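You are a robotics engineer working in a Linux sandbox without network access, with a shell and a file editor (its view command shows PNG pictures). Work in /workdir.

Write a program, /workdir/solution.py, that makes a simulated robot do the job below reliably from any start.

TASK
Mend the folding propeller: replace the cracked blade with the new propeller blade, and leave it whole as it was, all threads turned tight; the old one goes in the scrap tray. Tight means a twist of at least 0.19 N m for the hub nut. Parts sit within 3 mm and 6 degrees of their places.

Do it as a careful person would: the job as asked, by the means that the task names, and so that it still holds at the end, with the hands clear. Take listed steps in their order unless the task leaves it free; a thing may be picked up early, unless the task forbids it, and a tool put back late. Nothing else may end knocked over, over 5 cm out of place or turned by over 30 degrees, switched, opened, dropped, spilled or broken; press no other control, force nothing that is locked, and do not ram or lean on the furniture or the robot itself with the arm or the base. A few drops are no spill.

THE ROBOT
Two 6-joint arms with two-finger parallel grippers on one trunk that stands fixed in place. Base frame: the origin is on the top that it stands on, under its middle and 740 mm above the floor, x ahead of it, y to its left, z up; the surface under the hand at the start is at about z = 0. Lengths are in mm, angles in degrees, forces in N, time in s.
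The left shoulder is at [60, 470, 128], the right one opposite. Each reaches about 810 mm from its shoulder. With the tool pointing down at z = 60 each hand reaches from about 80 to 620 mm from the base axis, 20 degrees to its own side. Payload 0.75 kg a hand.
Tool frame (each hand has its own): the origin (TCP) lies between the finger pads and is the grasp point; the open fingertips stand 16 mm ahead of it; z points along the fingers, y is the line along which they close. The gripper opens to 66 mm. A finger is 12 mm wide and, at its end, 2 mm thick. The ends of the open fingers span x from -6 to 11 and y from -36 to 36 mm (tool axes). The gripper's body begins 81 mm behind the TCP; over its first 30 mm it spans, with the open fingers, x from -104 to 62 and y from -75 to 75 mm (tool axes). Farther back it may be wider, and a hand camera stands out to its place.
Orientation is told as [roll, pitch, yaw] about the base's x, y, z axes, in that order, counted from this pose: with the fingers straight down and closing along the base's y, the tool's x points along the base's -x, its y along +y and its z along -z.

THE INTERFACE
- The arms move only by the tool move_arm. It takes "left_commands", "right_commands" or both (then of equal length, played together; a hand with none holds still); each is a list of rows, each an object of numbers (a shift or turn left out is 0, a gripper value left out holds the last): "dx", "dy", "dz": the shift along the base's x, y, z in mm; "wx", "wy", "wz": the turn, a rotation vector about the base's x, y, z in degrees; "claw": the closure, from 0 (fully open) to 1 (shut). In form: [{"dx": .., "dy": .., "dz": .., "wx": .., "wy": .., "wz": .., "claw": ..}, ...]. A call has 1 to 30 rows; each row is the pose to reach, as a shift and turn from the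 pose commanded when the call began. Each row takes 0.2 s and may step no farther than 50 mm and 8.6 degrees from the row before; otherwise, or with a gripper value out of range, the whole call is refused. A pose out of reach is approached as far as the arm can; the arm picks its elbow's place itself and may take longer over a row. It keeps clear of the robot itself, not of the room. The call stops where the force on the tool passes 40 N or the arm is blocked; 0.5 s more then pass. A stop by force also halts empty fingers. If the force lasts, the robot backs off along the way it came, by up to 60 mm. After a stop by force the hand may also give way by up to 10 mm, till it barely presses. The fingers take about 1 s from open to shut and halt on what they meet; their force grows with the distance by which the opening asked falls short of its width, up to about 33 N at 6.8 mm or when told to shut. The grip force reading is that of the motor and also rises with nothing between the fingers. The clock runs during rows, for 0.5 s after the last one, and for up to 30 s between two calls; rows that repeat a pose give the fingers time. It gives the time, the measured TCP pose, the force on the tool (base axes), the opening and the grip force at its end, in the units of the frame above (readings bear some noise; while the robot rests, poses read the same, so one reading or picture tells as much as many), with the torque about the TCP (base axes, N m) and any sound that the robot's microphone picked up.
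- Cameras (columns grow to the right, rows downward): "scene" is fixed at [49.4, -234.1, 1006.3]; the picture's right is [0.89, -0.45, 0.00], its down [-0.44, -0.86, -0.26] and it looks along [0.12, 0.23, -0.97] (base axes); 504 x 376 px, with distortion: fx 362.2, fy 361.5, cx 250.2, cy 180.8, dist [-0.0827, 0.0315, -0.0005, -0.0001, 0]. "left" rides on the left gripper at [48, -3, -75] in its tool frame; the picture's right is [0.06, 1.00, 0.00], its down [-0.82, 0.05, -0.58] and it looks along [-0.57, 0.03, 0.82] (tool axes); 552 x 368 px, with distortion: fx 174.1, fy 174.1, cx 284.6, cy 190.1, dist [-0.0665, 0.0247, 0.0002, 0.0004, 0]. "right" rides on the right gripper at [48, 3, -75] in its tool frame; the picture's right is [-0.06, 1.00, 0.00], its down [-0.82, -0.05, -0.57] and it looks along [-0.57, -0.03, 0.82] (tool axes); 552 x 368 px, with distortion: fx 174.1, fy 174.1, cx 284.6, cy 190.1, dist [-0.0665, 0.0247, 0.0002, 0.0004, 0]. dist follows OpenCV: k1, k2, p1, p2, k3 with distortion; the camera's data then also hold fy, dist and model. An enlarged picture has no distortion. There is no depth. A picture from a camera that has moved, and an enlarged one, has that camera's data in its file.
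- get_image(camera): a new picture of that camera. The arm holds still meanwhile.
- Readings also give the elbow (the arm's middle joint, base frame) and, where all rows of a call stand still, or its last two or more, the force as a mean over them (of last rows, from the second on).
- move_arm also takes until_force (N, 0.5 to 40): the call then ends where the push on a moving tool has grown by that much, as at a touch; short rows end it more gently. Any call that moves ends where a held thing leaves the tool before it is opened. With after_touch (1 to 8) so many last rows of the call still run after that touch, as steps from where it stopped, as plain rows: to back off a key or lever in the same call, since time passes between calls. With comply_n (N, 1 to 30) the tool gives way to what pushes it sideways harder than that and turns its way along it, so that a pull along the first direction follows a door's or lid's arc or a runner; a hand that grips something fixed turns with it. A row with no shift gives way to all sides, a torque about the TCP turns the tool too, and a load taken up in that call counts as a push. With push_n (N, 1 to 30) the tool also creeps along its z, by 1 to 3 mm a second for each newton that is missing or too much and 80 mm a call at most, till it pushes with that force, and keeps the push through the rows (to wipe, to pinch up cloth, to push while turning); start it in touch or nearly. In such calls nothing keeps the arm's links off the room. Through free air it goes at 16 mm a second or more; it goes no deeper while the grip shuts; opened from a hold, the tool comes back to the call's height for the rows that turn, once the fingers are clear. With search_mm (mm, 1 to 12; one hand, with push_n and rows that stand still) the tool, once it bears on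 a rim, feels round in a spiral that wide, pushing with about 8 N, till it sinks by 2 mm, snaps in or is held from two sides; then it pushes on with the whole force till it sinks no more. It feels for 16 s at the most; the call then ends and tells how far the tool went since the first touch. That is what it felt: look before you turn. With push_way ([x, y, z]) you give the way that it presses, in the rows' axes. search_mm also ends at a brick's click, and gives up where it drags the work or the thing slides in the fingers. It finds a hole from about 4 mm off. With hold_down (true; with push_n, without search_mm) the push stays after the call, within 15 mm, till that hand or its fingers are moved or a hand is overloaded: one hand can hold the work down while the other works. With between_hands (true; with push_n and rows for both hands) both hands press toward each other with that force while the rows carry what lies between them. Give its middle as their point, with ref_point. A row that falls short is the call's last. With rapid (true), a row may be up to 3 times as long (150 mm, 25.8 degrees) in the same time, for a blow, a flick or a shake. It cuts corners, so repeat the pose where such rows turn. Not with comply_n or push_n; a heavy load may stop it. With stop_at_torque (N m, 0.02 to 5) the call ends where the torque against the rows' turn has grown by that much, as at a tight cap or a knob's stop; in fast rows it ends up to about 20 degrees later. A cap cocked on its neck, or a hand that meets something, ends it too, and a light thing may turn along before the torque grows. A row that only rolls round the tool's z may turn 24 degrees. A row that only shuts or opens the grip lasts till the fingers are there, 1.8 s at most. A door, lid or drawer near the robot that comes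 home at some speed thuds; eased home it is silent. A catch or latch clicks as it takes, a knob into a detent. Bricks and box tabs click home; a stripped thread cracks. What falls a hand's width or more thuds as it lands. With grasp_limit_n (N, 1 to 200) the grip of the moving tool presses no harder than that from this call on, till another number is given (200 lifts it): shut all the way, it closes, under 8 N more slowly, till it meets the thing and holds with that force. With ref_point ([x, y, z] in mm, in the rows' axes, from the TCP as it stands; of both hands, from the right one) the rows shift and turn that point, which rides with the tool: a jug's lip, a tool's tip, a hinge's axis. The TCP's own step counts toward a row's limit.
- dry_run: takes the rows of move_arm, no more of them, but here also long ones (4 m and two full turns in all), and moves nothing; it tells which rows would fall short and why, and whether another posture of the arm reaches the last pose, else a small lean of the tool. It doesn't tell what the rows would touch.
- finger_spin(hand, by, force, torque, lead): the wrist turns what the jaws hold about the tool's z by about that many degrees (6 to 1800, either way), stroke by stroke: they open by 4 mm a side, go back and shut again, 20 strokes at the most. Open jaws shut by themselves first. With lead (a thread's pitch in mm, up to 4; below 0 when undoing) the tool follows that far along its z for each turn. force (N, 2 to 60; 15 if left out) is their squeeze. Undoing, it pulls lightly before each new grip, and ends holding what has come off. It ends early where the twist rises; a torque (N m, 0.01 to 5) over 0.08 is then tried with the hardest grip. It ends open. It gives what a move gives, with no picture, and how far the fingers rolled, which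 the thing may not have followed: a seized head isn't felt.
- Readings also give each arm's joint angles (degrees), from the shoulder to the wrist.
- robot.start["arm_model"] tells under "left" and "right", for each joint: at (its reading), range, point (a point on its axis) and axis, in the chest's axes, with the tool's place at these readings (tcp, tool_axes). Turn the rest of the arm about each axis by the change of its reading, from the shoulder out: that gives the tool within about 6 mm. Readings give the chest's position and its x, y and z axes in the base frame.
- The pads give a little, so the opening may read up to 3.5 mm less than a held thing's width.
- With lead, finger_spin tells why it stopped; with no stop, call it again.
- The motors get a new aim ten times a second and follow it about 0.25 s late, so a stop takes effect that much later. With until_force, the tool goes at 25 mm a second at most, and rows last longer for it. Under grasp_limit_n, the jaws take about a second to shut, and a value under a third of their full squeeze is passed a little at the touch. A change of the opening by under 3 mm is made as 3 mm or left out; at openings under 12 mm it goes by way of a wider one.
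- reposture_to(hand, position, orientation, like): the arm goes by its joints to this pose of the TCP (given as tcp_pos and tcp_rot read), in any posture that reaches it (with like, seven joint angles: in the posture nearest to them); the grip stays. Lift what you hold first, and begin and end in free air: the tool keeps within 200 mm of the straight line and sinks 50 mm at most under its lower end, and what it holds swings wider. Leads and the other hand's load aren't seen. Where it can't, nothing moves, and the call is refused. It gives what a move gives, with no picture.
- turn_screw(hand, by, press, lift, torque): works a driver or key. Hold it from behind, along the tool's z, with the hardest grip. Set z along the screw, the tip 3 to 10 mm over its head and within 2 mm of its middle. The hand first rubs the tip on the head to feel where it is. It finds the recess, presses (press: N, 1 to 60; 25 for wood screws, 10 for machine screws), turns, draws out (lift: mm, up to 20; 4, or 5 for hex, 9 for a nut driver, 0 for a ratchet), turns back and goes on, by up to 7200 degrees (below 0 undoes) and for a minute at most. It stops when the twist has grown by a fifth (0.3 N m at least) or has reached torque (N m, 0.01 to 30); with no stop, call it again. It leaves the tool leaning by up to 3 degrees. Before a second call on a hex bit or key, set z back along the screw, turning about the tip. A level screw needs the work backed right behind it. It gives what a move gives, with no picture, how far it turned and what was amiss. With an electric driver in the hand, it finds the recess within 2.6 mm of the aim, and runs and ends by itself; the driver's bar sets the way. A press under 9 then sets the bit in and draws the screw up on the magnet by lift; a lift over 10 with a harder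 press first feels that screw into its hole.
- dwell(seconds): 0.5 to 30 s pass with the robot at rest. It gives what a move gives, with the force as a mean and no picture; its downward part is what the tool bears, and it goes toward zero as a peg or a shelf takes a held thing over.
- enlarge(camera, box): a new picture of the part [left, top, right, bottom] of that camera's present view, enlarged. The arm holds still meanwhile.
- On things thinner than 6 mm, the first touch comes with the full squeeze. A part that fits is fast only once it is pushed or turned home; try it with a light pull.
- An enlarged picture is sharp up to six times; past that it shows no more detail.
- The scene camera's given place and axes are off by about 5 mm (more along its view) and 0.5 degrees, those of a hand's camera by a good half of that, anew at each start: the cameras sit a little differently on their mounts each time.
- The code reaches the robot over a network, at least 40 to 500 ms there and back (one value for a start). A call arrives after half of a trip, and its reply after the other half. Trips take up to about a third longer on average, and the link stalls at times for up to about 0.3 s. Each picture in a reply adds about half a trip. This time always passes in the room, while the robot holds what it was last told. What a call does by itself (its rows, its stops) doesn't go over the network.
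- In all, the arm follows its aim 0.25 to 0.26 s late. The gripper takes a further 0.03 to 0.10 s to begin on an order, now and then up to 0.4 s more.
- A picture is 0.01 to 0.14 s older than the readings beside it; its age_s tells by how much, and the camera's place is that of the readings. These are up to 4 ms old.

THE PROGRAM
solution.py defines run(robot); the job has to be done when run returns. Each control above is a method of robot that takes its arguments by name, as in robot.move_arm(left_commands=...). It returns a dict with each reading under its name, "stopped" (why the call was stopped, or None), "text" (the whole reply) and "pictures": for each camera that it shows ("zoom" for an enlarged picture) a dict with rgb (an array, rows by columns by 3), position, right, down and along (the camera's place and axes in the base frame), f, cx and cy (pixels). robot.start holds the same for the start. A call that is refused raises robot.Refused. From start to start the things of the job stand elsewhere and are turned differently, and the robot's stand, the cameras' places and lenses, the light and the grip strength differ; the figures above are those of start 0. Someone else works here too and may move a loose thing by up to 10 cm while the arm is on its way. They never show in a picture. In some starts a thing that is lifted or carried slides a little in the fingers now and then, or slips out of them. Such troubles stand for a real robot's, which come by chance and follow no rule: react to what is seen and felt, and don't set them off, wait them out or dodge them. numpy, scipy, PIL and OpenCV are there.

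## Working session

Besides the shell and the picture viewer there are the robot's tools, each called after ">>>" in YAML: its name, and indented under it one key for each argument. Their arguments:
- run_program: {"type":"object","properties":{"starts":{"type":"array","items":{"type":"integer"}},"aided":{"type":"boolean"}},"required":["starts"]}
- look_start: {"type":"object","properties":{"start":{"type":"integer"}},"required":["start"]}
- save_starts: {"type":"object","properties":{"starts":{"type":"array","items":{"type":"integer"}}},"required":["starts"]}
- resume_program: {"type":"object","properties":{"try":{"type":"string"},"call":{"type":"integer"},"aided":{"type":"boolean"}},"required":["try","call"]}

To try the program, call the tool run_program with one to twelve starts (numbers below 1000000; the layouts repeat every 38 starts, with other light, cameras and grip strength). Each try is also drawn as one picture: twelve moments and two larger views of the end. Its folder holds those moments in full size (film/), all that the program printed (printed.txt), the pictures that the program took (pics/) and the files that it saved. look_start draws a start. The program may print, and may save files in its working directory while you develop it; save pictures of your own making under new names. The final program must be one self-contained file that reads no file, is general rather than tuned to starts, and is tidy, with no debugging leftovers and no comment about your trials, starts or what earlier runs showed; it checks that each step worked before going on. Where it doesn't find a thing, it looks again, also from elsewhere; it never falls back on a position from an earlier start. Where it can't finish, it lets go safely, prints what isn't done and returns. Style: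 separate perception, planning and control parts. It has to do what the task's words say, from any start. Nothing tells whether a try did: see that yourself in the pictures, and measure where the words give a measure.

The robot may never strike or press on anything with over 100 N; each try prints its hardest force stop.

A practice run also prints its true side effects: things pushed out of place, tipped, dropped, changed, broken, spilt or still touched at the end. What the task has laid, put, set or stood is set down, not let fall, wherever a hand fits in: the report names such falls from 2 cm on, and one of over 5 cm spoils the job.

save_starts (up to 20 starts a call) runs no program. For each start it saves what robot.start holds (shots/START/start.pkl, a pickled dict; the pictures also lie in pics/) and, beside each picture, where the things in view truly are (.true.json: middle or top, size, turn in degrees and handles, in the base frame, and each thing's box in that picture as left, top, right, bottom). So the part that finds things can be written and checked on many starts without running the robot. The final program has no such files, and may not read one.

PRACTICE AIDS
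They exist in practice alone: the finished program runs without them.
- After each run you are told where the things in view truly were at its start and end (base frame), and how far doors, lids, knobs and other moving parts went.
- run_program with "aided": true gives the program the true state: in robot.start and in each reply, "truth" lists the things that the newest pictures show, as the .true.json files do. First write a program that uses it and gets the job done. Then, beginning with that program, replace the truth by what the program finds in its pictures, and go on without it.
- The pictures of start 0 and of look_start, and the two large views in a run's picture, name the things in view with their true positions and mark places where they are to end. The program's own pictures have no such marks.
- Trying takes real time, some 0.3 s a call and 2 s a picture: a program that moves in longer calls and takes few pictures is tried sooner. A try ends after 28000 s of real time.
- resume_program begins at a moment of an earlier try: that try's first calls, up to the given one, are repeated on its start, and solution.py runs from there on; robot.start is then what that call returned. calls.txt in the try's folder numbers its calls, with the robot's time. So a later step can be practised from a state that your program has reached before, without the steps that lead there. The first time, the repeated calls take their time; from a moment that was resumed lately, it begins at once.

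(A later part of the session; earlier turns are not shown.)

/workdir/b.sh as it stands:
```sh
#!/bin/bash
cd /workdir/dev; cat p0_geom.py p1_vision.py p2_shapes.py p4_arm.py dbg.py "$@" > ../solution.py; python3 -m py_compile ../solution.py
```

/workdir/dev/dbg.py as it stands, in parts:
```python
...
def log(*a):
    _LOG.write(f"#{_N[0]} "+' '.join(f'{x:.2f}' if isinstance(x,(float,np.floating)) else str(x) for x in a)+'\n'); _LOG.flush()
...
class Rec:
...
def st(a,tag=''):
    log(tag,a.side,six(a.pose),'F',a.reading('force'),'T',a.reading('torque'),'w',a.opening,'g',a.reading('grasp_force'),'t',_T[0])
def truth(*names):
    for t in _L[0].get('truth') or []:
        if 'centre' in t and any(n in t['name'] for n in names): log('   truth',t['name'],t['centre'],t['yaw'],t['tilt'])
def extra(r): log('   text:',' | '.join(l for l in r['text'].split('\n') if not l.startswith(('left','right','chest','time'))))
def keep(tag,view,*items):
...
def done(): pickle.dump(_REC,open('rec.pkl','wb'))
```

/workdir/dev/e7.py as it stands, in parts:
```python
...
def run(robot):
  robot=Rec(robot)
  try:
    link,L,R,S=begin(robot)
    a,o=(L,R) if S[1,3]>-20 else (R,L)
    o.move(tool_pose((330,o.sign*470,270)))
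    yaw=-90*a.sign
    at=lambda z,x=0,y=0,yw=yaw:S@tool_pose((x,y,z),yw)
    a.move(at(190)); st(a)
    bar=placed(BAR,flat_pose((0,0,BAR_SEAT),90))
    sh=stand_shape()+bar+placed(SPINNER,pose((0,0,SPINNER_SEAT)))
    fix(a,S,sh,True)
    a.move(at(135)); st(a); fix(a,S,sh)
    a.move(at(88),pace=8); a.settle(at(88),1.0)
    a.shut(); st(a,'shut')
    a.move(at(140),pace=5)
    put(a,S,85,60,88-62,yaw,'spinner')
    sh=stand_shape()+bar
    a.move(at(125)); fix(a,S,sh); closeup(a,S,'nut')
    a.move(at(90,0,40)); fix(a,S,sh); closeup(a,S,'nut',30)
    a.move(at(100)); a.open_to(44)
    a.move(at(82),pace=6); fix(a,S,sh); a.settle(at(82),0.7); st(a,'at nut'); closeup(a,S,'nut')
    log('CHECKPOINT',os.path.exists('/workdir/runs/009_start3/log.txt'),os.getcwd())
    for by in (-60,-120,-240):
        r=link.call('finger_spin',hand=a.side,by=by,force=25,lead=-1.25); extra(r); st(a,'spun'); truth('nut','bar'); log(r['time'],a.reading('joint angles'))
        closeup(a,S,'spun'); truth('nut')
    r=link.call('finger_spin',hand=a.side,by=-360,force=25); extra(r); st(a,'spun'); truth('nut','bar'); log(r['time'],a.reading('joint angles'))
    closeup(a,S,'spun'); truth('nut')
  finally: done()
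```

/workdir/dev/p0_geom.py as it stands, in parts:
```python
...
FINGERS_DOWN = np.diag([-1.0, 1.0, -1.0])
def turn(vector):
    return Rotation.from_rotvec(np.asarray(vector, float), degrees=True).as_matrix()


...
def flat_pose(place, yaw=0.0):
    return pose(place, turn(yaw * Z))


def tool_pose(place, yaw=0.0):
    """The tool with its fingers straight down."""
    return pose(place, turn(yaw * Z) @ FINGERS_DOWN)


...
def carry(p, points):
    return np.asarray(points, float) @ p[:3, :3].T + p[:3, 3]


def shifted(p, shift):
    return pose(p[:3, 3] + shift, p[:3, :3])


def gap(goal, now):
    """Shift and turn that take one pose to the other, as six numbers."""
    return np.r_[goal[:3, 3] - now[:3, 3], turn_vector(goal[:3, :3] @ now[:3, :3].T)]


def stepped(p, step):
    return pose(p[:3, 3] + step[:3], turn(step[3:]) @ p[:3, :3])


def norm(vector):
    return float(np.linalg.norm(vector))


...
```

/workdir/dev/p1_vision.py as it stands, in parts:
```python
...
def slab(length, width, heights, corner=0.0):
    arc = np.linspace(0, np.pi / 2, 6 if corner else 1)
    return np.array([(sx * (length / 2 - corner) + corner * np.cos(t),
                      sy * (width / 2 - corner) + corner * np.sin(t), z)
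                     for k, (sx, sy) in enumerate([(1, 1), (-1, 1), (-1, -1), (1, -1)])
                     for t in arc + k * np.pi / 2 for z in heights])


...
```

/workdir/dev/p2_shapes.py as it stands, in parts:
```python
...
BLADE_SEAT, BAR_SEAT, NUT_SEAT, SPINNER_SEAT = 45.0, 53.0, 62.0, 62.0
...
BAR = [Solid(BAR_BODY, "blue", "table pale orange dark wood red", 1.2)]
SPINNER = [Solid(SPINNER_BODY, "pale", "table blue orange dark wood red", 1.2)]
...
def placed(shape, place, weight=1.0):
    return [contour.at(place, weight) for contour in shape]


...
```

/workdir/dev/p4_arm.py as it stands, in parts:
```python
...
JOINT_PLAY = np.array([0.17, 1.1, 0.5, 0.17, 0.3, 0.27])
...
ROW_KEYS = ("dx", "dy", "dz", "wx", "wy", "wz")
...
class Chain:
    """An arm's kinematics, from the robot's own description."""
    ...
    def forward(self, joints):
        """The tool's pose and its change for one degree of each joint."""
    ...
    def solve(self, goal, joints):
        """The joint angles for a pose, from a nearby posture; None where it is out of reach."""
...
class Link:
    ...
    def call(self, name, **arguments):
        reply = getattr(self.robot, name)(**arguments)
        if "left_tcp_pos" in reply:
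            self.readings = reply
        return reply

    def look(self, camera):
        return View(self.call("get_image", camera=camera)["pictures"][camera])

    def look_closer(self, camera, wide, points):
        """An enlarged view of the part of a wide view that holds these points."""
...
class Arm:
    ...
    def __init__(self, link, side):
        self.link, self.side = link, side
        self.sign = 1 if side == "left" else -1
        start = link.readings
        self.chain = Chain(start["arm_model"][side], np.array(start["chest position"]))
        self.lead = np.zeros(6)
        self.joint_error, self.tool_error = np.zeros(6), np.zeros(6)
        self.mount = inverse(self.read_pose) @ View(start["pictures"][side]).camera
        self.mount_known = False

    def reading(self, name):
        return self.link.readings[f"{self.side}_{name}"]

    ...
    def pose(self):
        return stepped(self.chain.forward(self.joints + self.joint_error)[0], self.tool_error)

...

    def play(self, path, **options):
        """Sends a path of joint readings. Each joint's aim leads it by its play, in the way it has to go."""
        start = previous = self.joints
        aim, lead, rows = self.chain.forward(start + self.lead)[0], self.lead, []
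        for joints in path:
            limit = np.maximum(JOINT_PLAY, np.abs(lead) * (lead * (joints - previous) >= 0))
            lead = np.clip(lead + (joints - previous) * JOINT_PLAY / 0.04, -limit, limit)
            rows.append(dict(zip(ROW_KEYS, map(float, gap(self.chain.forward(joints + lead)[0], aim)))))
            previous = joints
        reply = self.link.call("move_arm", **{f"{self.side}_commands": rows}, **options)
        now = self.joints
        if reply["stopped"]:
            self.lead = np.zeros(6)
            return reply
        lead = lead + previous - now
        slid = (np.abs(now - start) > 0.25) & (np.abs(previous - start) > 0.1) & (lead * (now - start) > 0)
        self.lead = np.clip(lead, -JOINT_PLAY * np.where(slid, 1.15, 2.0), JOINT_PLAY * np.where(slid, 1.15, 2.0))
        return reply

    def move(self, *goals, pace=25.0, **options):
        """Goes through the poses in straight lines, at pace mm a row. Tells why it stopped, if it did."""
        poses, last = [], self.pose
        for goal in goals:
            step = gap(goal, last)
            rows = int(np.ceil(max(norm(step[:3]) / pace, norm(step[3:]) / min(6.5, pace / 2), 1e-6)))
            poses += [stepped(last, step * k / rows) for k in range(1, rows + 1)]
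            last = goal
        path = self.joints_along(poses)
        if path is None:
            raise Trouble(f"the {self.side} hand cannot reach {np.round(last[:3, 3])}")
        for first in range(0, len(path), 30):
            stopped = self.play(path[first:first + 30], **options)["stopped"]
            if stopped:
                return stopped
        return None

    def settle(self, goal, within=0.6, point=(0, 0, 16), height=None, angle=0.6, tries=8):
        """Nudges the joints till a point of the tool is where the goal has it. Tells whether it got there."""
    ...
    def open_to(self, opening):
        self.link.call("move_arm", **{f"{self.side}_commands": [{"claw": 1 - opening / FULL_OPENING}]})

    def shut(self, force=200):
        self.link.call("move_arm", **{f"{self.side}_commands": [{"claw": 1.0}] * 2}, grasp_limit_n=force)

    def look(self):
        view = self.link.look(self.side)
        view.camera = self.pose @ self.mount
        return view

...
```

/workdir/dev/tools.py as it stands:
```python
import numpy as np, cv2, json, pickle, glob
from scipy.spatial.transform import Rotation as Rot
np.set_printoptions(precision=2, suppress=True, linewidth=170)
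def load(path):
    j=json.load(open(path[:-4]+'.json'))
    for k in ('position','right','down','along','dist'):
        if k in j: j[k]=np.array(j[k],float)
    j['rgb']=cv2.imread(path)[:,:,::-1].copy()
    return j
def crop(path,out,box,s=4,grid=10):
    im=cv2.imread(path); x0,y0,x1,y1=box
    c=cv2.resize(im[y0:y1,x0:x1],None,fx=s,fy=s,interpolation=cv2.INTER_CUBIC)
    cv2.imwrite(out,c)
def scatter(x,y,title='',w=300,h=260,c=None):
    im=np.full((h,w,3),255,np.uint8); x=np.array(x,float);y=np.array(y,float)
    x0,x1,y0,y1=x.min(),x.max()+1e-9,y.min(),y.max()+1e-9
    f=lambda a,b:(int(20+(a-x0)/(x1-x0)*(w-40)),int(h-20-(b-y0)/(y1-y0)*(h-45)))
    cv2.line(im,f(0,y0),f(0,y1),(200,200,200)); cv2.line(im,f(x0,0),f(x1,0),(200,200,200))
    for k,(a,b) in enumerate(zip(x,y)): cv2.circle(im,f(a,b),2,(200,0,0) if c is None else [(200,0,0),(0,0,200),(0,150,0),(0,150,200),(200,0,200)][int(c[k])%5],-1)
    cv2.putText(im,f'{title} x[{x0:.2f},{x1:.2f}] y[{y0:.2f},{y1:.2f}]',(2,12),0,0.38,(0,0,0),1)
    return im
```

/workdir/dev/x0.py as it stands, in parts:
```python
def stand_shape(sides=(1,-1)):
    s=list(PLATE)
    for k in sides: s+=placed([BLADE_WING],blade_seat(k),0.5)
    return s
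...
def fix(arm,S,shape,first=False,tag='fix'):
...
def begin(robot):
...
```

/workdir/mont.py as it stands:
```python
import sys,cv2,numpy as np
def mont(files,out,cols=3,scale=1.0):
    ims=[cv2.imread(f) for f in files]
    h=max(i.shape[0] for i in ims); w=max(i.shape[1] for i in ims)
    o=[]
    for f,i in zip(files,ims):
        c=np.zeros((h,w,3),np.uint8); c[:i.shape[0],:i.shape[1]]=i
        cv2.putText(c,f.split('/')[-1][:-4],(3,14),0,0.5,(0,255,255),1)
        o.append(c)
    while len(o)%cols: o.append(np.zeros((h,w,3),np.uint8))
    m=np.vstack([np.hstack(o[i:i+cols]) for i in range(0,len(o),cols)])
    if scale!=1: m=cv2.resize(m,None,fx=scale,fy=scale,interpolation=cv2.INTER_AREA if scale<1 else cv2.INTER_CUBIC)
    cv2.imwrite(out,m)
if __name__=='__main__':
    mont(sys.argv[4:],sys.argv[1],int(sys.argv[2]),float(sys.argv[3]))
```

```bash
cd /workdir; cat > dev/k1.py <<'E'
import sys,pickle; sys.path.insert(0,'/workdir/dev')
src=''.join(open(f'/workdir/dev/{f}').read() for f in ('p0_geom.py','p1_vision.py','p2_shapes.py','p4_arm.py')); exec(src)
from tools import scatter
from scipy.optimize import least_squares
np.set_printoptions(precision=3, suppress=True, linewidth=170)
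def rp(r,side): return pose(r[side+'_tcp_pos'],Rotation.from_euler('xyz',r[side+'_tcp_rot'],degrees=True).as_matrix()@FINGERS_DOWN)
def series(run,side):
    rec=pickle.load(open(f'/workdir/runs/{run}/rec.pkl','rb'))
    if rec[0][0]=='start': s=rec[0][2]; rec=rec[1:]
    else: s=pickle.load(open(f"/workdir/shots/{run.split('start')[1]}/start.pkl",'rb'))
    ch=Chain(s['arm_model'][side],np.array(s['chest position']))
    d=np.zeros(3); R=np.eye(3); out=[]; P0=rp(s,side)
    for n,kw,r in rec:
        if n=='finger_spin' or r.get('stopped'): break
        if n!='move_arm' or side+'_commands' not in kw: continue
        row=kw[side+'_commands'][-1]; v=np.array([row.get(k,0) for k in ROW_KEYS]); d=d+v[:3]; R=turn(v[3:])@R
        q=ch.solve(rp(r,side),np.array(r[side+'_joint angles'])[ch.used])
        if q is None: continue
        J=ch.forward(q)[1]
        tau=np.degrees(J[:3].T@np.array(r[side+'_force']))/1000+J[3:].T@np.array(r[side+'_torque'])
        out.append((d.copy(),R.copy(),q,tau))
    return ch,P0,out
ims=[]
for run,side in [('011_start3','left'),('008_start3','left'),('007_start34','right'),('007_start34','left'),('006_start3','left'),('005_start4','left')]:
    try: ch,P0,out=series(run,side)
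    except Exception as e: print(run,e); continue
    if len(out)<8: continue
    tau=np.array([o[3] for o in out])
    def leads(x):
        C=stepped(P0,x)
        return np.array([ch.solve(pose(C[:3,3]+d,R@C[:3,:3]),q)-q for d,R,q,_ in out])
    f=least_squares(lambda x:((leads(x[:6])-tau*x[6:])/np.array([.1,.1,.1,.2,.2,.2])).ravel(),np.r_[np.zeros(6),-np.ones(6)*.5],diff_step=None,x_scale=1,loss='soft_l1',jac='2-point') if 0 else None
    x=np.zeros(6); L0=leads(x); A=np.array([(leads(x+0.5*e)-L0)/0.5 for e in np.eye(6)])
    f=least_squares(lambda x:((L0+np.tensordot(x[:6],A,1)-tau*x[6:])/0.1).ravel(),np.r_[np.zeros(6),-np.ones(6)*.5],loss='soft_l1')
    Ls=leads(f.x[:6]); res=Ls-tau*f.x[6:]
    print(run,side,len(out),'C0',f.x[:6],'deg/Nm',f.x[6:],'res',res.std(0),res.mean(0)); print('   C0 rot',Rotation.from_matrix(stepped(P0,f.x[:6])[:3,:3]@FINGERS_DOWN).as_euler('xyz',degrees=True),stepped(P0,f.x[:6])[:3,3])
    ims.append(np.hstack([scatter(tau[:,k],Ls[:,k],f'{k}',260,220) for k in range(6)]))
cv2.imwrite('/tmp/m.png',np.vstack(ims))
E
python3 dev/k1.py
```

```text
011_start3 left 10 C0 [-1.387  2.463 -4.225 -1.294  0.605 -0.089] deg/Nm [-0.109 -0.366 -0.088  0.578  0.005 -8.002] res [0.156 0.908 0.335 0.204 0.236 0.162] [-0.005 -0.225 -0.169  0.005  0.01   0.006]
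   C0 rot [-0.894  1.104 -0.107] [341.113 242.863 244.575]
008_start3 left 36 C0 [-0.87   2.185 -3.712 -1.085  0.488 -0.191] deg/Nm [-0.153 -0.383 -0.099 -0.289  0.018 -4.103] res [0.118 0.89  0.297 0.146 0.283 0.159] [ 0.011  0.01   0.001 -0.024 -0.003 -0.016]
   C0 rot [-0.686  0.987 -0.205] [341.63  242.585 245.088]
007_start34 too many values to unpack (expected 3)
007_start34 too many values to unpack (expected 3)
006_start3 too many values to unpack (expected 3)
005_start4 [Errno 2] No such file or directory: '/workdir/runs/005_start4/rec.pkl'
```

View /tmp/m.png

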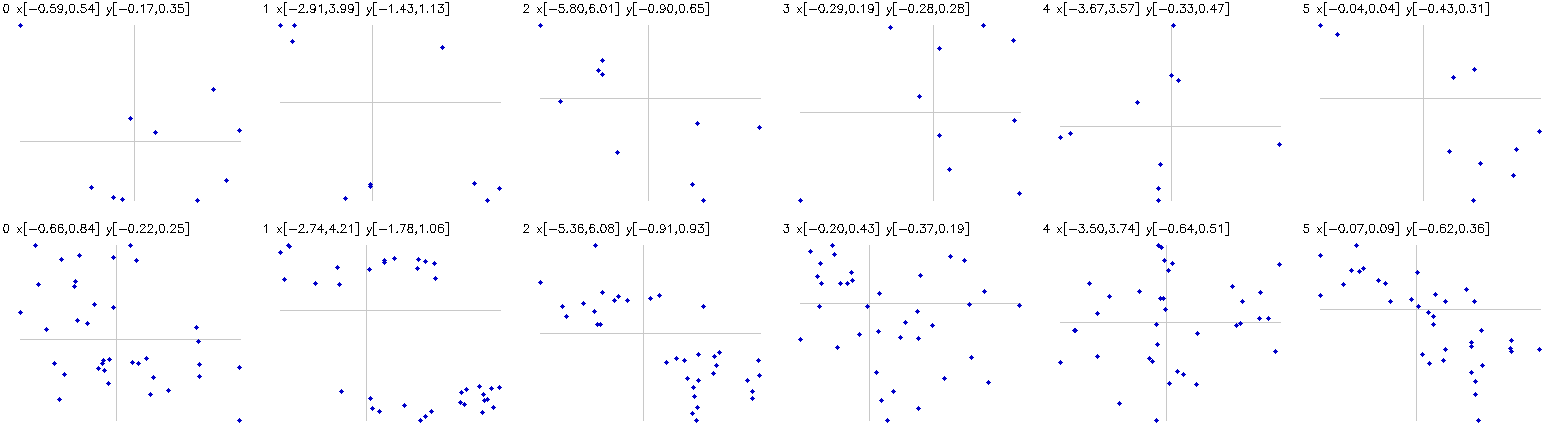

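```bash
cd /workdir; python3 - <<'E'
s=open('/workdir/dev/p4_arm.py').read()
s=s.replace("        self.lead = np.zeros(6)\n        self.joint_error","        self.aim, self.sag = self.read_pose, np.zeros(6)\n        self.joint_error")
i=s.index("    def play(self"); j=s.index("    def move(self")
s=s[:i]+'''    def anchor(self):
        """Commands the present aim outright, so that it is known exactly from here on."""
        angles = Rotation.from_matrix(self.aim[:3, :3] @ FINGERS_DOWN).as_euler("xyz", degrees=True)
        self.link.call("reposture_to", hand=self.side, position=self.aim[:3, 3].tolist(),
                       orientation=angles.tolist(), like=self.reading("joint angles"))

    def send(self, aims, **options):
        """Commands these poses, one a row. Tells why the call stopped, if it did."""
        rows = [dict(zip(ROW_KEYS, map(float, gap(aim, self.aim)))) for aim in aims]
        stopped = self.link.call("move_arm", **{f"{self.side}_commands": rows}, **options)["stopped"]
        if not stopped:
            self.aim = aims[-1]
        elif "measured one" in stopped:
            self.aim = self.read_pose
        else:
            line = [self.aim, *aims]
            line = [stepped(a, gap(b, a) * k / 8) for a, b in zip(line, line[1:]) for k in range(9)]
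            self.aim = min(line, key=lambda aim: norm(gap(aim, self.read_pose)))
        return stopped

    def play(self, path, free=True, **options):
        """Follows a path of joint readings. Each joint's aim leads it by its play, in the way it has to go.

        A free move, one that touches nothing, also shows how far the joints sag under their aims."""
        start = previous = self.joints
        lead, aims = self.chain.solve(self.aim, start) - start - self.sag, []
        for joints in path:
            limit = np.maximum(JOINT_PLAY, np.abs(lead) * (lead * (joints - previous) >= 0))
            lead = np.clip(lead + (joints - previous) * JOINT_PLAY / 0.04, -limit, limit)
            aims.append(self.chain.forward(joints + self.sag + lead)[0])
            previous = joints
        stopped = self.send(aims, **options)
        if free and not stopped:
            now = self.joints
            lead = lead + previous - now
            slid = (np.abs(now - start) > 0.25) & (np.abs(previous - start) > 0.1) & (lead * (now - start) > 0)
            limit = JOINT_PLAY * np.where(slid, 1.15, 2.0)
            self.sag = self.sag + lead - np.clip(lead, -limit, limit)
        return stopped

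    def roll(self, angle, step=23.0, **options):
        """Turns the last joint alone; a positive angle is anticlockwise from above."""
        rows = int(np.ceil(abs(angle) / step))
        return self.send([self.aim @ flat_pose((0, 0, 0), -angle * k / rows) for k in range(1, rows + 1)], **options)

'''+s[j:]
s=s.replace('''self.play(path[first:first + 30], **options)["stopped"]''','''self.play(path[first:first + 30], **options)''')
open('/workdir/dev/p4_arm.py','w').write(s)
E
cat > dev/e9.py <<'E'
def closeup(a,S,tag,r=45,z=(30,95)):
    v=a.look(); zz=a.link.look_closer(a.side,v,carry(S,slab(2*r,2*r,z))); keep(tag,zz,([],S)); return zz
def put(a,S,x,y,ztcp,yaw,tag):
    a.move(S@tool_pose((x,y,130),yaw),S@tool_pose((x,y,ztcp+15),yaw)); st(a,tag+' above'); log('sag',a.sag)
    s=a.move(S@tool_pose((x,y,ztcp-6),yaw),pace=2,until_force=4); st(a,tag+' down'); truth(tag)
    a.open_to(60); truth(tag); a.move(S@tool_pose((x,y,130),yaw)); truth(tag); st(a,'up'); log('sag',a.sag)
def run(robot):
  robot=Rec(robot)
  try:
    link,L,R,S=begin(robot)
    a,o=(L,R) if S[1,3]>-20 else (R,L)
    o.move(tool_pose((330,o.sign*470,270)))
    yaw=-90*a.sign
    at=lambda z,x=0,y=0,yw=yaw:S@tool_pose((x,y,z),yw)
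    extra(link.call('dry_run',left_commands=[{'dz':900}]))
    st(a); a.anchor(); st(a,'anchored'); extra(link.readings)
    a.move(at(190)); st(a); log('sag',a.sag)
    bar=placed(BAR,flat_pose((0,0,BAR_SEAT),90))
    sh=stand_shape()+bar+placed(SPINNER,pose((0,0,SPINNER_SEAT)))
    fix(a,S,sh,True)
    a.move(at(135)); st(a); fix(a,S,sh); log('sag',a.sag)
    a.move(at(88),pace=8); a.settle(at(88),1.0); log('sag',a.sag)
    a.shut(); st(a,'shut')
    a.move(at(140),pace=5)
    put(a,S,85,60,88-62,yaw,'spinner')
    sh=stand_shape()+bar
    a.move(at(110)); fix(a,S,sh); closeup(a,S,'nut'); log('sag',a.sag)
    for k in (72,72,-144):
        a.roll(k); st(a,'rolled'); log(a.joints); fix(a,S,sh); closeup(a,S,'nut')
    a.open_to(44)
    a.move(at(81),pace=6); fix(a,S,sh); a.settle(at(81),0.7); st(a,'at nut'); fix(a,S,sh); closeup(a,S,'nut')
    a.roll(-10); st(a,'free-'); a.roll(10); st(a,'free+')
    log('CHECKPOINT')
    for k in range(8):
        a.shut(); st(a,'shut'); a.roll(144); st(a,'roll'); link.look('scene'); truth('nut','bar')
        a.open_to(38); a.roll(-144); st(a,'back')
    closeup(a,S,'spun')
  finally: done()
E
./b.sh x0.py e9.py
```

```text
(no output)
```

>>> run_program:
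  starts: [3]
  aided: true

```text
start 3: the program ran to its end; ended at 105 s after 89 calls; force stops 0; side effects: none; picture: runs/012_start3/film.png
truly, at the start (base frame, mm): propeller blade middle [269.0, 372.0, 28.0], turned -5.0 degrees; propeller blade middle [215.0, 153.0, 49.0], turned 90.0 degrees; clamp bar middle [215.0, 50.0, 57.0], turned -90.0 degrees; spinner middle [215.0, 50.0, 85.0], turned -90.0 degrees; cracked blade middle [215.0, -53.0, 49.0], turned -90.0 degrees; scrap tray top [247.0, -273.0, 4.0], turned -72.0 degrees; blade rest middle [267.0, 372.0, 12.0], turned -95.0 degrees; leaflet middle [549.0, 48.0, 133.0], turned -94.0 degrees; scrap tray middle [247.0, -273.0, 14.0], turned -72.0 degrees; parts bin middle [550.0, 390.0, 30.0], turned -90.0 degrees; copper link middle [-20.0, -150.0, 8.0], turned -90.0 degrees; parts bin middle [550.0, 560.0, 30.0], turned -90.0 degrees
truly, at the end (base frame, mm): propeller blade middle [269.0, 372.0, 28.0], turned -5.0 degrees; propeller blade middle [215.0, 153.0, 49.0], turned 90.0 degrees; clamp bar middle [215.0, 50.0, 58.0], turned -90.0 degrees; hub nut middle [215.0, 50.0, 73.0], turned -17.0 degrees; spinner middle [305.0, 108.0, 23.0], turned -90.0 degrees; cracked blade middle [215.0, -53.0, 49.0], turned -90.0 degrees; scrap tray top [247.0, -273.0, 4.0], turned -72.0 degrees; copper link middle [-20.0, -150.0, 8.0], turned -90.0 degrees; leaflet middle [549.0, 48.0, 133.0], turned -94.0 degrees; scrap tray middle [247.0, -273.0, 14.0], turned -72.0 degrees; blade rest middle [267.0, 372.0, 12.0], turned -95.0 degrees; field case middle [570.0, -380.0, 38.0], turned -90.0 degrees
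```

```bash
cd /workdir; D=$(ls -d runs/* | tail -1); echo $D; cat $D/log.txt | grep -v "truth clamp" | cut -c1-230
```

```text
runs/012_start3
#0 search 0.79 [217.5  60.   45.    0.    0.    0. ]
#1 scene [220.4   59.75  -7.     0.08   0.11  -0.74] 0.86
#3    text: 
#3  left [342.5 240.4 248.8   0.4   0.5  -0. ] F [-0.6, 0.3, 0.2] T [0.03, 0.1, 0.0] w 66.10 g 0.00 t 4.70
#4 anchored left [342.6 240.4 248.4   0.4   0.6   0. ] F [-1.0, 0.7, 3.7] T [-0.07, -0.03, -0.04] w 66.10 g 0.10 t 6.00
#4    text: 
#5  left [220.4  60.5 178.8  -0.5   1.6 -90.5] F [-5.9, 17.3, -5.3] T [0.27, -0.09, 0.0] w 66.10 g 0.20 t 9.40
#5 sag [ 0.    0.   -0.35  0.   -0.03 -0.23]
#7 mount [-1.7   0.54  0.9   0.13 -0.33 -0.09] 0.99
#7 search 0.49 [227.9   54.75  45.     0.     0.     1.26]
#7 fix [ 1.33 10.69 -0.24 -2.22  3.08 -1.24] 0.75 557 [0.08 0.23 0.36 0.16 0.09 0.04]
#8  left [220.4   61.28 126.02  -0.59   1.18 -90.85] F [1.5, -3.5, 7.1] T [0.26, 0.22, 0.03] w 66.10 g 0.10 t 11.20
#9 fix [-0.28  0.41 -1.21 -0.03 -0.11  0.04] 0.64 460 [0.06 0.19 0.29 0.14 0.07 0.04]
#9 sag [ 0.1   0.   -0.35 -0.09 -0.08 -0.02]
#14 sag [ 0.1  -1.02 -0.76 -0.09 -0.03 -0.02]
#15 shut left [220.3   59.    87.76  -0.12   0.08 -90.89] F [-3.6, 11.2, 2.3] T [-0.37, 0.09, -0.01] w 35.10 g 33.00 t 18.20
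#16 heard: pop
#17 spinner above left [307.72 116.63  43.61   0.32   0.02 -90.44] F [2.2, -3.8, 5.8] T [0.23, 0.26, 0.03] w 35.10 g 33.80 t 23.50
#17 sag [ 0.01 -1.14 -0.11 -0.09 -0.4  -0.08]
#18 STOPPED move_arm stopped in row 10 (left hand): the force on the tool changed by as much as was asked; the commanded pose now l
#18 spinner down left [307.04 117.62  26.1    0.19   0.14 -90.7 ] F [1.6, -3.9, 1.1] T [-0.19, -0.12, -0.04] w 35.10 g 32.40 t 26.20
#18    truth spinner [305.0, 107.0, 23.0] -90.00 0
#19    truth spinner [305.0, 108.0, 23.0] -90.00 0
#20    truth spinner [305.0, 108.0, 23.0] -90.00 0
#20 up left [307.08 116.36 136.41  -0.2    0.12 -91.31] F [-1.6, 1.4, -8.7] T [-0.19, -0.25, 0.02] w 60.00 g 0.00 t 29.20
#20 sag [ 0.01 -1.29  0.12 -0.03 -1.12 -0.08]
#22 fix [-0.49 -1.18  0.58 -0.04  0.08 -0.03] 0.74 408 [0.06 0.18 0.24 0.15 0.09 0.04]
#24 sag [ 0.08 -1.29  0.12 -0.03 -1.85  0.05]
#25 rolled left [223.    51.09 116.65  -1.08  -0.87 -19.25] F [-3.5, 8.8, -1.8] T [-0.24, 0.0, -0.04] w 60.00 g 0.10 t 33.30
#25 [70.93 21.46 81.79 -3.56 76.27 53.16]
#26 fix [ 0.89  1.21  0.15  0.42 -0.57  0.25] 0.72 440 [0.06 0.1  0.17 0.08 0.1  0.03]
#29 rolled left [224.4   52.13 116.57  -1.54  -0.05  52.88] F [0.4, -1.0, 1.9] T [-0.01, 0.1, 0.02] w 60.00 g 0.10 t 35.70
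#29 [ 70.96  21.47  81.82  -3.78  76.1  125.15]
#30 fix [-1.04  0.44  0.25  0.62  0.    0.02] 0.82 388 [0.07 0.19 0.22 0.17 0.09 0.06]
#33 rolled left [223.06  52.46 116.53   1.16  -0.36 -89.96] F [-1.6, 4.2, -1.1] T [-0.29, -0.14, -0.02] w 60.00 g 0.00 t 38.60
#33 [ 70.96  21.47  81.88  -3.7   76.06 -17.73]
#34 fix [ 0.48 -1.03 -0.25 -0.82  0.64 -0.58] 0.76 412 [0.06 0.18 0.24 0.16 0.09 0.04]
#39 fix [ 0.19 -0.71 -0.78  0.05  0.04  0.42] 0.61 315 [0.06 0.17 0.19 0.14 0.08 0.04]
#42 at nut left [220.6   60.04  81.38   0.01   0.35 -90.54] F [4.4, -11.1, -2.4] T [0.29, 0.22, 0.0] w 44.10 g 0.10 t 45.50
#43 fix [ 0.26  0.21  0.74 -0.14 -0.15 -0.03] 0.61 320 [0.06 0.17 0.18 0.13 0.08 0.04]
#46 free- left [ 221.34   58.78   83.21    0.43   -0.25 -100.36] F [4.7, -14.3, -2.3] T [0.25, -0.01, 0.01] w 44.10 g 0.10 t 47.30
#47 free+ left [221.53  59.01  83.38   0.5   -0.4  -90.94] F [5.4, -15.4, -2.1] T [0.26, 0.2, -0.01] w 44.10 g 0.00 t 48.10
#47 CHECKPOINT
#48 shut left [220.54  58.87  83.52   0.3   -0.4  -90.74] F [3.6, -13.4, 0.2] T [0.46, 0.15, 0.03] w 24.90 g 33.50 t 49.70
#49 roll left [220.46  58.78  83.99  -0.63   0.16  52.85] F [2.5, -9.4, -0.9] T [0.42, 0.29, 0.01] w 24.90 g 32.80 t 51.80
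#50    truth hub nut [215.0, 50.0, 70.0] 54.00 0
#52 back left [220.93  59.18  84.49   0.39  -0.56 -90.03] F [1.6, -7.8, -4.2] T [-0.23, -0.21, -0.02] w 37.70 g 0.10 t 55.30
#53 shut left [220.55  58.99  84.59   0.4   -0.67 -90.33] F [4.3, -15.0, -0.1] T [0.46, 0.11, 0.06] w 24.60 g 32.80 t 56.80
#54 roll left [220.18  58.5   85.17  -0.83   0.25  52.85] F [0.3, -4.9, -4.1] T [0.31, 0.28, 0.0] w 24.60 g 32.30 t 58.80
#55    truth hub nut [215.0, 50.0, 70.0] -162.00 0
#57 back left [221.78  60.12  85.42   0.58  -0.54 -89.84] F [0.9, -1.5, -5.1] T [-0.34, 0.0, 0.04] w 37.70 g 0.00 t 62.20
#58 shut left [220.39  60.08  85.64   0.4   -0.49 -90.65] F [0.6, -4.7, 0.0] T [0.12, 0.02, -0.02] w 24.10 g 33.60 t 63.50
#59 roll left [219.83  57.49  86.09  -1.05   0.53  52.85] F [2.7, -10.8, 0.7] T [0.44, 0.27, 0.02] w 24.10 g 32.80 t 65.60
#60    truth hub nut [215.0, 50.0, 71.0] -19.00 0
#62 back left [221.44  58.93  86.22   0.7   -0.84 -90.04] F [1.4, -5.8, -3.5] T [-0.33, -0.15, -0.07] w 38.30 g 0.10 t 69.00
#63 shut left [220.75  59.11  86.45   0.53  -0.98 -90.62] F [2.7, -12.6, 0.0] T [0.33, 0.09, 0.02] w 24.10 g 32.70 t 70.40
#64 roll left [220.65  59.11  86.82  -1.04   0.34  52.94] F [2.5, -6.3, -0.1] T [0.18, 0.17, 0.03] w 24.10 g 32.80 t 72.50
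#65    truth hub nut [215.0, 50.0, 71.0] 127.00 0
#67 back left [220.52  59.3   87.5    0.59  -0.84 -89.94] F [3.3, -10.1, 0.1] T [0.24, 0.05, 0.05] w 38.30 g 0.10 t 76.00
#68 shut left [220.42  59.39  87.52   0.52  -0.88 -90.64] F [2.2, -9.8, 0.0] T [0.43, -0.07, 0.07] w 24.60 g 33.00 t 77.40
#69 roll left [220.07  58.58  87.94  -1.03   0.53  53.24] F [0.1, -4.4, -0.5] T [0.25, 0.26, -0.01] w 24.40 g 32.70 t 79.70
#70    truth hub nut [215.0, 50.0, 72.0] -87.00 0
#72 back left [221.39  59.81  88.66   0.69  -0.84 -89.95] F [-0.4, -1.8, -2.8] T [-0.24, -0.16, -0.03] w 38.30 g 0.20 t 83.10
#73 shut left [220.52  59.4   88.69   0.61  -0.96 -90.34] F [2.1, -5.0, -0.3] T [0.29, 0.06, 0.04] w 24.60 g 32.80 t 84.60
#74 roll left [220.08  58.37  88.93  -1.07   0.55  52.53] F [1.1, -8.1, 0.2] T [0.38, 0.18, -0.01] w 24.60 g 33.10 t 86.70
#75    truth hub nut [215.0, 50.0, 72.0] 58.00 0
#77 back left [221.01  59.49  89.08   0.59  -0.94 -89.85] F [0.2, 0.2, -3.3] T [-0.16, -0.08, 0.0] w 37.70 g 0.10 t 90.10
#78 shut left [220.52  59.28  89.1    0.51  -1.06 -90.24] F [2.0, -7.7, -0.2] T [0.38, -0.01, 0.03] w 24.90 g 33.20 t 91.50
#79 roll left [220.17  58.6   89.58  -1.23   0.53  53.12] F [-0.6, -1.2, 0.3] T [0.34, 0.34, -0.01] w 24.90 g 32.70 t 93.80
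#80    truth hub nut [215.0, 50.0, 73.0] -157.00 0
#82 back left [220.83  59.1   89.49   0.61  -1.15 -90.14] F [-0.2, -3.0, -3.0] T [-0.26, -0.22, -0.05] w 37.70 g 0.20 t 97.20
#83 shut left [220.4   59.59  89.57   0.61  -0.97 -90.55] F [-1.5, 2.6, -1.2] T [-0.33, -0.18, 0.02] w 24.40 g 32.70 t 98.50
#84 roll left [219.81  57.77  90.02  -1.27   0.74  52.63] F [1.6, -7.7, 1.3] T [0.4, 0.21, -0.01] w 24.40 g 33.30 t 100.60
#85    truth hub nut [215.0, 50.0, 73.0] -17.00 0
#87 back left [220.92  59.12  90.34   0.79  -1.12 -89.75] F [2.2, -5.8, -1.1] T [0.26, 0.05, 0.02] w 38.30 g 0.00 t 104.00
```

```bash
cd /workdir; cat > dev/k2.py <<'E'
import sys,pickle; sys.path.insert(0,'/workdir/dev')
src=''.join(open(f'/workdir/dev/{f}').read() for f in ('p0_geom.py','p1_vision.py','p2_shapes.py','p4_arm.py')); exec(src)
np.set_printoptions(precision=2, suppress=True, linewidth=190)
def rp(r,side): return pose(r[side+'_tcp_pos'],Rotation.from_euler('xyz',r[side+'_tcp_rot'],degrees=True).as_matrix()@FINGERS_DOWN)
run,side=sys.argv[1:3]
rec=pickle.load(open(f'/workdir/runs/{run}/rec.pkl','rb')); s=rec[0][2]
ch=Chain(s['arm_model'][side],np.array(s['chest position'])); C=rp(s,side); q0=None
for k,(n,kw,r) in enumerate(rec):
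    if n=='reposture_to' and kw['hand']==side: C=pose(kw['position'],Rotation.from_euler('xyz',kw['orientation'],degrees=True).as_matrix()@FINGERS_DOWN)
    elif n=='move_arm' and side+'_commands' in kw:
        row=kw[side+'_commands'][-1]; C=stepped(C,np.array([row.get(k,0) for k in ROW_KEYS]))
    else: continue
    qr=np.array(r[side+'_joint angles'])[ch.used]
    q=ch.solve(rp(r,side),qr)
    print(k,len(kw.get(side+'_commands',[])),'read',rp(r,side)[:3,3],'aim-read',gap(C,rp(r,side)),'lead',ch.solve(C,q)-q,'dq',q-(q if q0 is None else q0), (r.get('stopped') or '')[:18]); q0=q
    if k>int(sys.argv[3]): break
E
python3 dev/k2.py 012_start3 left 50
```

```text
4 0 read [342.6 240.4 248.4] aim-read [-0.1  0.   0.4 -0.  -0.1  0. ] lead [ 0.04 -0.06 -0.   -0.06 -0.01  0.04] dq [0. 0. 0. 0. 0. 0.] 
5 14 read [220.4  60.5 178.8] aim-read [ 0.67 -4.8   5.32 -1.28 -0.49 -0.69] lead [ 0.15 -0.07 -0.93 -0.   -0.37 -0.54] dq [ 29.63  15.82  -8.17  -0.24  -6.69 -60.86] 
8 2 read [218.6  49.7 126.3] aim-read [-0.56 -2.5  -0.27 -0.34 -0.41 -0.09] lead [ 0.29  0.12 -0.14 -0.28 -0.43  0.29] dq [ 2.2   3.58  4.76 -3.39 -7.91  3.37] 
10 5 read [217.6  47.7  77.3] aim-read [-0.3  -1.    2.31 -0.35 -0.   -0.27] lead [ 0.03 -0.22 -0.12  0.11 -0.01 -0.28] dq [ 0.33  2.86  5.21 -0.42 -8.14  0.74] 
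11 1 read [216.8  50.   76.4] aim-read [ 2.1  -3.   21.76 -2.53 -0.89  0.24] lead [-0.12 -2.42 -0.56 -0.    0.3   0.09] dq [-0.21 -0.16  0.44  0.49  0.05 -0.95] 
12 1 read [218.1  49.   87.4] aim-read [ 3.55 -5.24 25.17 -2.92 -1.21  0.58] lead [-0.12 -2.29 -1.4  -0.19  0.57  0.48] dq [-0.   -1.33 -0.12 -0.26  0.09  0.25] 
13 1 read [219.2  47.2  90.3] aim-read [ 1.91 -5.39 24.02 -2.86 -0.84 -0.  ] lead [-0.07 -2.18 -1.34  0.17  0.53 -0.15] dq [-0.05 -0.11 -0.41 -0.01  0.04  0.85] 
14 1 read [218.5  46.3  90.3] aim-read [ 1.73 -3.74  4.58 -0.57 -0.16 -0.1 ] lead [-0.07  0.11 -1.09  0.05  0.38 -0.21] dq [-0.    0.15 -0.25  0.29  0.15 -0.79] 
15 2 read [218.5  46.4  88.7] aim-read [ 1.73 -3.84  6.18 -0.97 -0.25 -0.01] lead [-0.08 -0.24 -0.87  0.08  0.1  -0.12] dq [ 0.01  0.34 -0.22 -0.04  0.28 -0.09] 
16 11 read [219.6  46.3 141.1] aim-read [ 1.7  -1.1  23.98 -2.75 -1.19  0.28] lead [-0.06 -2.4  -0.94 -0.23  0.37  0.23] dq [-0.04 -2.55 -6.32 -0.09  8.61  0.16] 
17 9 read [308.4 103.2  44. ] aim-read [ 1.    0.61 -1.15 -0.36 -0.15 -0.23] lead [-0.18 -0.14  0.46  0.05 -0.74 -0.39] dq [-13.45   3.94  13.3   -0.33 -17.31 -12.98] 
18 12 read [307.6 104.   26.1] aim-read [-0.17  1.78 -8.11 -0.44  0.17 -0.3 ] lead [-0.27  0.33  1.2   0.36 -1.86 -0.66] dq [-0.02  1.5   1.35  0.03 -2.68 -0.26] stopped in row 10 
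19 1 read [306.6 106.   26. ] aim-read [ 0.83 -0.22 -8.01 -0.94 -0.13 -0.32] lead [-0.25  0.35  1.14  0.36 -2.39 -0.62] dq [-0.02 -0.02  0.06 -0.01  0.54 -0.03] 
20 5 read [308.  104.4 138.3] aim-read [ 0.57  1.17  5.64 -2.77 -1.41  0.14] lead [-0.29 -2.41  2.5   0.28 -3.19 -0.01] dq [ -0.04  -7.28 -11.34   0.41  18.24  -0.89] 
21 5 read [221.4  42.7 117.1] aim-read [ -1.57  -2.36 -10.55  -1.42  -0.44  -0.25] lead [ 0.26 -0.15  2.32 -0.01 -3.65  0.24] dq [13.46  3.13 -0.68 -0.15 -3.41 13.99] 
25 4 read [221.5  40.  117.3] aim-read [ -1.67   0.34 -10.75  -0.99  -0.38   0.18] lead [ 0.2  -0.33  2.66 -0.1  -3.36  0.61] dq [ 0.08  0.09 -0.17  0.06 -0.52 71.66] 
29 4 read [222.   39.8 117.1] aim-read [ -2.17   0.54 -10.55  -0.92  -0.32   0.29] lead [ 0.24 -0.34  2.63 -0.07 -3.21  0.75] dq [ 0.04  0.01  0.03 -0.21 -0.16 71.98] 
33 7 read [221.7  39.7 116.8] aim-read [ -1.87   0.64 -10.25  -0.72  -0.14  -0.85] lead [ 0.15 -0.24  2.4   0.06 -2.93 -0.54] dq [  -0.01   -0.      0.06    0.08   -0.04 -142.87] 
37 1 read [221.8  40.  116.6] aim-read [ -1.97   0.34 -10.05  -0.82  -0.14  -0.35] lead [ 0.16 -0.24  2.37  0.09 -2.95 -0.03] dq [-0.01  0.    0.03 -0.03  0.02 -0.51] 
38 7 read [219.4  44.5  84.7] aim-read [ -2.07   1.91 -16.03  -0.1    0.28  -0.12] lead [ 0.04  0.63  2.25  0.25 -2.89 -0.  ] dq [ 0.02  0.85  5.    0.08 -5.77  0.45] 
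40 1 read [218.8  47.5  81.1] aim-read [ -1.27   2.95 -14.92   0.15   0.13  -0.31] lead [-0.    0.56  2.15  0.01 -2.54 -0.15] dq [ 0.04  0.41  0.08 -0.21  0.66 -0.73] 
41 1 read [218.1  50.   80.8] aim-read [-0.21 -0.53  4.24 -2.65 -0.89  0.22] lead [ 0.04 -1.95  2.24 -0.05 -3.06  0.46] dq [-0.04  0.04  0.01  0.07  0.72  0.  ] 
42 1 read [218.8  48.6  82.4] aim-read [-0.18 -1.4   4.02 -2.94 -0.96 -0.01] lead [ 0.06 -1.97  2.34 -0.03 -3.45  0.28] dq [-0.02 -0.15 -0.09 -0.02 -0.27  0.4 ] 
46 1 read [219.2  47.1  83.5] aim-read [-0.58  0.1   2.92 -2.36 -0.76 -0.19] lead [ 0.04 -1.8   2.29 -0.02 -2.97  0.05] dq [ 0.02 -0.16  0.02 -0.02 -0.44 -9.76] 
47 1 read [219.4  47.3  83.7] aim-read [-0.78 -0.1   2.72 -2.34 -0.65  0.4 ] lead [ 0.04 -1.71  2.18  0.07 -2.87  0.59] dq [ 0.   -0.11  0.13 -0.08 -0.14  9.44] 
48 2 read [218.4  47.2  83.8] aim-read [ 0.22 -0.    2.62 -2.34 -0.86  0.2 ] lead [-0.   -1.71  2.21 -0.13 -2.97  0.42] dq [ 0.04 -0.   -0.03  0.2   0.11  0.17] 
49 7 read [218.3  47.1  84.3] aim-read [ 0.32  0.1   2.12 -2.3  -1.02  0.61] lead [ 0.06 -1.67  2.26 -0.33 -3.04  0.98] dq [  0.04  -0.13   0.1   -0.02  -0.18 143.64] 
51 1 read [218.7  47.1  84.4] aim-read [-0.08  0.1   2.02 -2.29 -1.03  0.11] lead [ 0.11 -1.71  2.34 -0.33 -3.11  0.53] dq [-0.05  0.04 -0.08  0.    0.07  0.45] 
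```

```bash
cd /workdir; python3 - <<'E'
s=open('/workdir/dev/e9.py').read()
s="REPLAY=('012_start3',87)\n"+s.replace("    closeup(a,S,'spun')\n",'''    a.aim=a.chain.forward(a.joints+np.array([0,-1.1,-.4,0,0,0]))[0]; a.sag=np.array([0,-1.1,-.4,0,0,0]); a.anchor(); st(a,'anchored')
    a.move(at(86),pace=4); st(a); fix(a,S,sh); a.settle(at(86),0.8); st(a)
    for k in range(8):
        a.shut(); a.roll(144); st(a,'roll'); link.look('scene'); truth('nut')
        if k%2==1:
            z=a.pose[2,3]; aim=a.aim
            a.move(shifted(a.pose,5*Z),pace=1.5,free=False); st(a,'pull'); truth('nut')
            if a.pose[2,3]>z+3: break
            a.send([aim]*2); st(a,'relax')
        a.open_to(38); a.roll(-144)
    closeup(a,S,'spun')
    a.move(shifted(a.pose,25*Z),pace=3); st(a); closeup(a,S,'lifted'); truth('nut','bar')
''')
open('/workdir/dev/e10.py','w').write(s)
E
./b.sh x0.py e10.py
```

```text
(no output)
```

>>> resume_program:
  try: "012_start3"
  call: 87
  aided: true

```text
start 3: the program ran to its end; ended at 174 s after 55 calls; force stops 0; side effects: none; picture: runs/013_start3/film.png
truly, at the start (base frame, mm): propeller blade middle [269.0, 372.0, 28.0], turned -5.0 degrees; propeller blade middle [215.0, 153.0, 49.0], turned 90.0 degrees; clamp bar middle [215.0, 50.0, 57.0], turned -90.0 degrees; spinner middle [215.0, 50.0, 85.0], turned -90.0 degrees; cracked blade middle [215.0, -53.0, 49.0], turned -90.0 degrees; scrap tray top [247.0, -273.0, 4.0], turned -72.0 degrees; blade rest middle [267.0, 372.0, 12.0], turned -95.0 degrees; leaflet middle [549.0, 48.0, 133.0], turned -94.0 degrees; scrap tray middle [247.0, -273.0, 14.0], turned -72.0 degrees; parts bin middle [550.0, 390.0, 30.0], turned -90.0 degrees;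 copper link middle [-20.0, -150.0, 8.0], turned -90.0 degrees; parts bin middle [550.0, 560.0, 30.0], turned -90.0 degrees
truly, at the end (base frame, mm): propeller blade middle [269.0, 372.0, 28.0], turned -5.0 degrees; propeller blade middle [215.0, 153.0, 49.0], turned 90.0 degrees; clamp bar middle [215.0, 50.0, 58.0], turned -90.0 degrees; hub nut middle [215.0, 50.0, 76.0], turned 129.0 degrees; spinner middle [305.0, 108.0, 23.0], turned -90.0 degrees; cracked blade middle [215.0, -53.0, 49.0], turned -90.0 degrees; scrap tray top [247.0, -273.0, 4.0], turned -72.0 degrees; leaflet middle [549.0, 48.0, 133.0], turned -94.0 degrees; copper link middle [-20.0, -150.0, 8.0], turned -90.0 degrees; scrap tray middle [247.0, -273.0, 14.0], turned -72.0 degrees; field case middle [570.0, -380.0, 38.0], turned -90.0 degrees; blade rest middle [267.0, 372.0, 12.0], turned -95.0 degrees
```

```bash
cd /workdir; D=$(ls -d runs/* | tail -1); echo $D; sed -n '/^#87/,$p' $D/log.txt | cut -c1-200; python3 mont.py /tmp/m.png 2 1 $D/v*_spun.png $D/v*_lifted.png
```

```text
runs/013_start3
#87 back left [220.92  59.12  90.34   0.79  -1.12 -89.75] F [2.2, -5.8, -1.1] T [0.26, 0.05, 0.02] w 38.30 g 0.00 t 104.00
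#88 anchored left [220.72  59.1   90.55   0.7   -1.14 -90.05] F [-1.4, -0.3, -0.9] T [0.07, -0.08, -0.02] w 38.30 g 0.10 t 106.20
#89  left [219.79  59.56  84.54  -0.13   0.07 -90.87] F [-7.8, 16.8, -2.6] T [-0.33, -0.21, -0.01] w 38.30 g 0.10 t 107.30
#90 fix [-0.01 -0.12 -0.22  0.06  0.09 -0.05] 0.55 282 [0.06 0.17 0.19 0.13 0.08 0.05]
#92  left [220.95  59.74  86.28  -0.13   0.14 -90.64] F [-0.5, -0.7, -8.6] T [-0.31, -0.23, -0.03] w 38.30 g 0.10 t 109.30
#94 roll left [219.97  57.57  87.86   0.02   0.52  52.28] F [1.2, -4.4, -4.4] T [0.18, 0.18, 0.01] w 24.10 g 33.10 t 112.70
#95    truth hub nut [215.0, 50.0, 74.0] 127.00 0
#99 roll left [220.98  58.87  90.77   0.04   0.33  52.35] F [3.1, -9.7, 0.0] T [-0.22, -0.34, -0.05] w 24.40 g 32.30 t 119.80
#100    truth hub nut [215.0, 50.0, 74.0] -89.00 0
#101 pull left [220.98  58.87  90.78   0.06   0.32  52.75] F [-2.4, 2.4, -18.0] T [-0.4, -0.39, -0.13] w 24.40 g 32.80 t 121.50
#101    truth hub nut [215.0, 50.0, 74.0] -88.00 0
#102 relax left [220.98  58.87  90.78   0.06   0.32  52.75] F [4.2, -13.8, -0.5] T [0.51, 0.03, -0.06] w 24.40 g 33.00 t 122.60
#106 roll left [221.36  59.38  91.54  -0.05   0.32  52.64] F [1.2, -5.4, 0.1] T [-0.38, -0.37, -0.08] w 24.90 g 32.90 t 129.30
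#107    truth hub nut [215.0, 50.0, 75.0] 58.00 0
#111 roll left [221.45  59.38  93.11  -0.16   0.32  52.33] F [-2.1, 2.6, -0.2] T [-0.37, -0.41, -0.1] w 24.90 g 33.30 t 136.10
#112    truth hub nut [215.0, 50.0, 75.0] -157.00 0
#113 pull left [221.53  59.56  93.61  -0.03   0.32  52.93] F [0.5, -1.2, -13.9] T [-0.22, -0.16, -0.14] w 24.90 g 33.20 t 137.80
#113    truth hub nut [215.0, 50.0, 75.0] -157.00 0
#114 relax left [221.45  59.58  93.61  -0.23   0.5   53.14] F [2.4, -6.4, 0.8] T [0.31, 0.13, 0.01] w 24.90 g 32.60 t 138.90
#118 roll left [220.79  58.68  94.99  -0.48   0.61  52.23] F [1.3, -5.4, 1.7] T [0.21, -0.01, 0.0] w 24.40 g 33.20 t 145.50
#119    truth hub nut [215.0, 50.0, 76.0] -14.00 0
#123 roll left [221.53  59.6   95.82  -0.44   0.31  52.61] F [-1.1, 2.2, 0.1] T [-0.31, -0.23, -0.08] w 24.10 g 32.80 t 152.30
#124    truth hub nut [215.0, 50.0, 76.0] 130.00 0
#125 pull left [221.89  60.05  97.41  -0.2    0.21  53.08] F [-4.7, 16.4, -16.5] T [-0.46, -0.19, -0.06] w 24.40 g 33.80 t 154.10
#125    truth hub nut [215.0, 50.0, 76.0] 130.00 0
#126 relax left [221.23  59.36 100.96  -0.72   0.59  53.07] F [0.9, -3.2, 10.1] T [0.61, 0.18, -0.01] w 5.20 g 33.10 t 155.20
#130 STOPPED move_arm stopped in row 3 (left hand): the held thing left the tool; the commanded pose is now the measured one
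#130 roll left [221.73  57.29 101.78  -0.69  -1.52 -50.5 ] F [-0.5, 4.5, -1.1] T [-0.33, -0.01, 0.04] w 0.00 g 25.00 t 161.40
#131    truth hub nut [215.0, 50.0, 76.0] 129.00 0
#135 roll left [224.52  57.09 101.21  -0.6   -1.49 -51.41] F [7.0, -13.3, 7.4] T [0.21, 0.19, 0.02] w 0.00 g 25.80 t 168.80
#136    truth hub nut [215.0, 50.0, 76.0] 129.00 0
#137 pull left [223.79  54.89 113.67  -0.98  -2.4  -51.46] F [-0.6, 1.6, -9.3] T [-0.37, -0.06, 0.03] w 0.00 g 26.00 t 170.60
#137    truth hub nut [215.0, 50.0, 76.0] 129.00 0
#140  left [224.15  53.3  146.13  -1.19  -3.29 -51.73] F [-0.1, 1.5, -8.8] T [-0.36, -0.05, -0.01] w 0.00 g 25.70 t 173.60
#142    truth clamp bar [215.0, 50.0, 58.0] -90.00 0
#142    truth hub nut [215.0, 50.0, 76.0] 129.00 0
```

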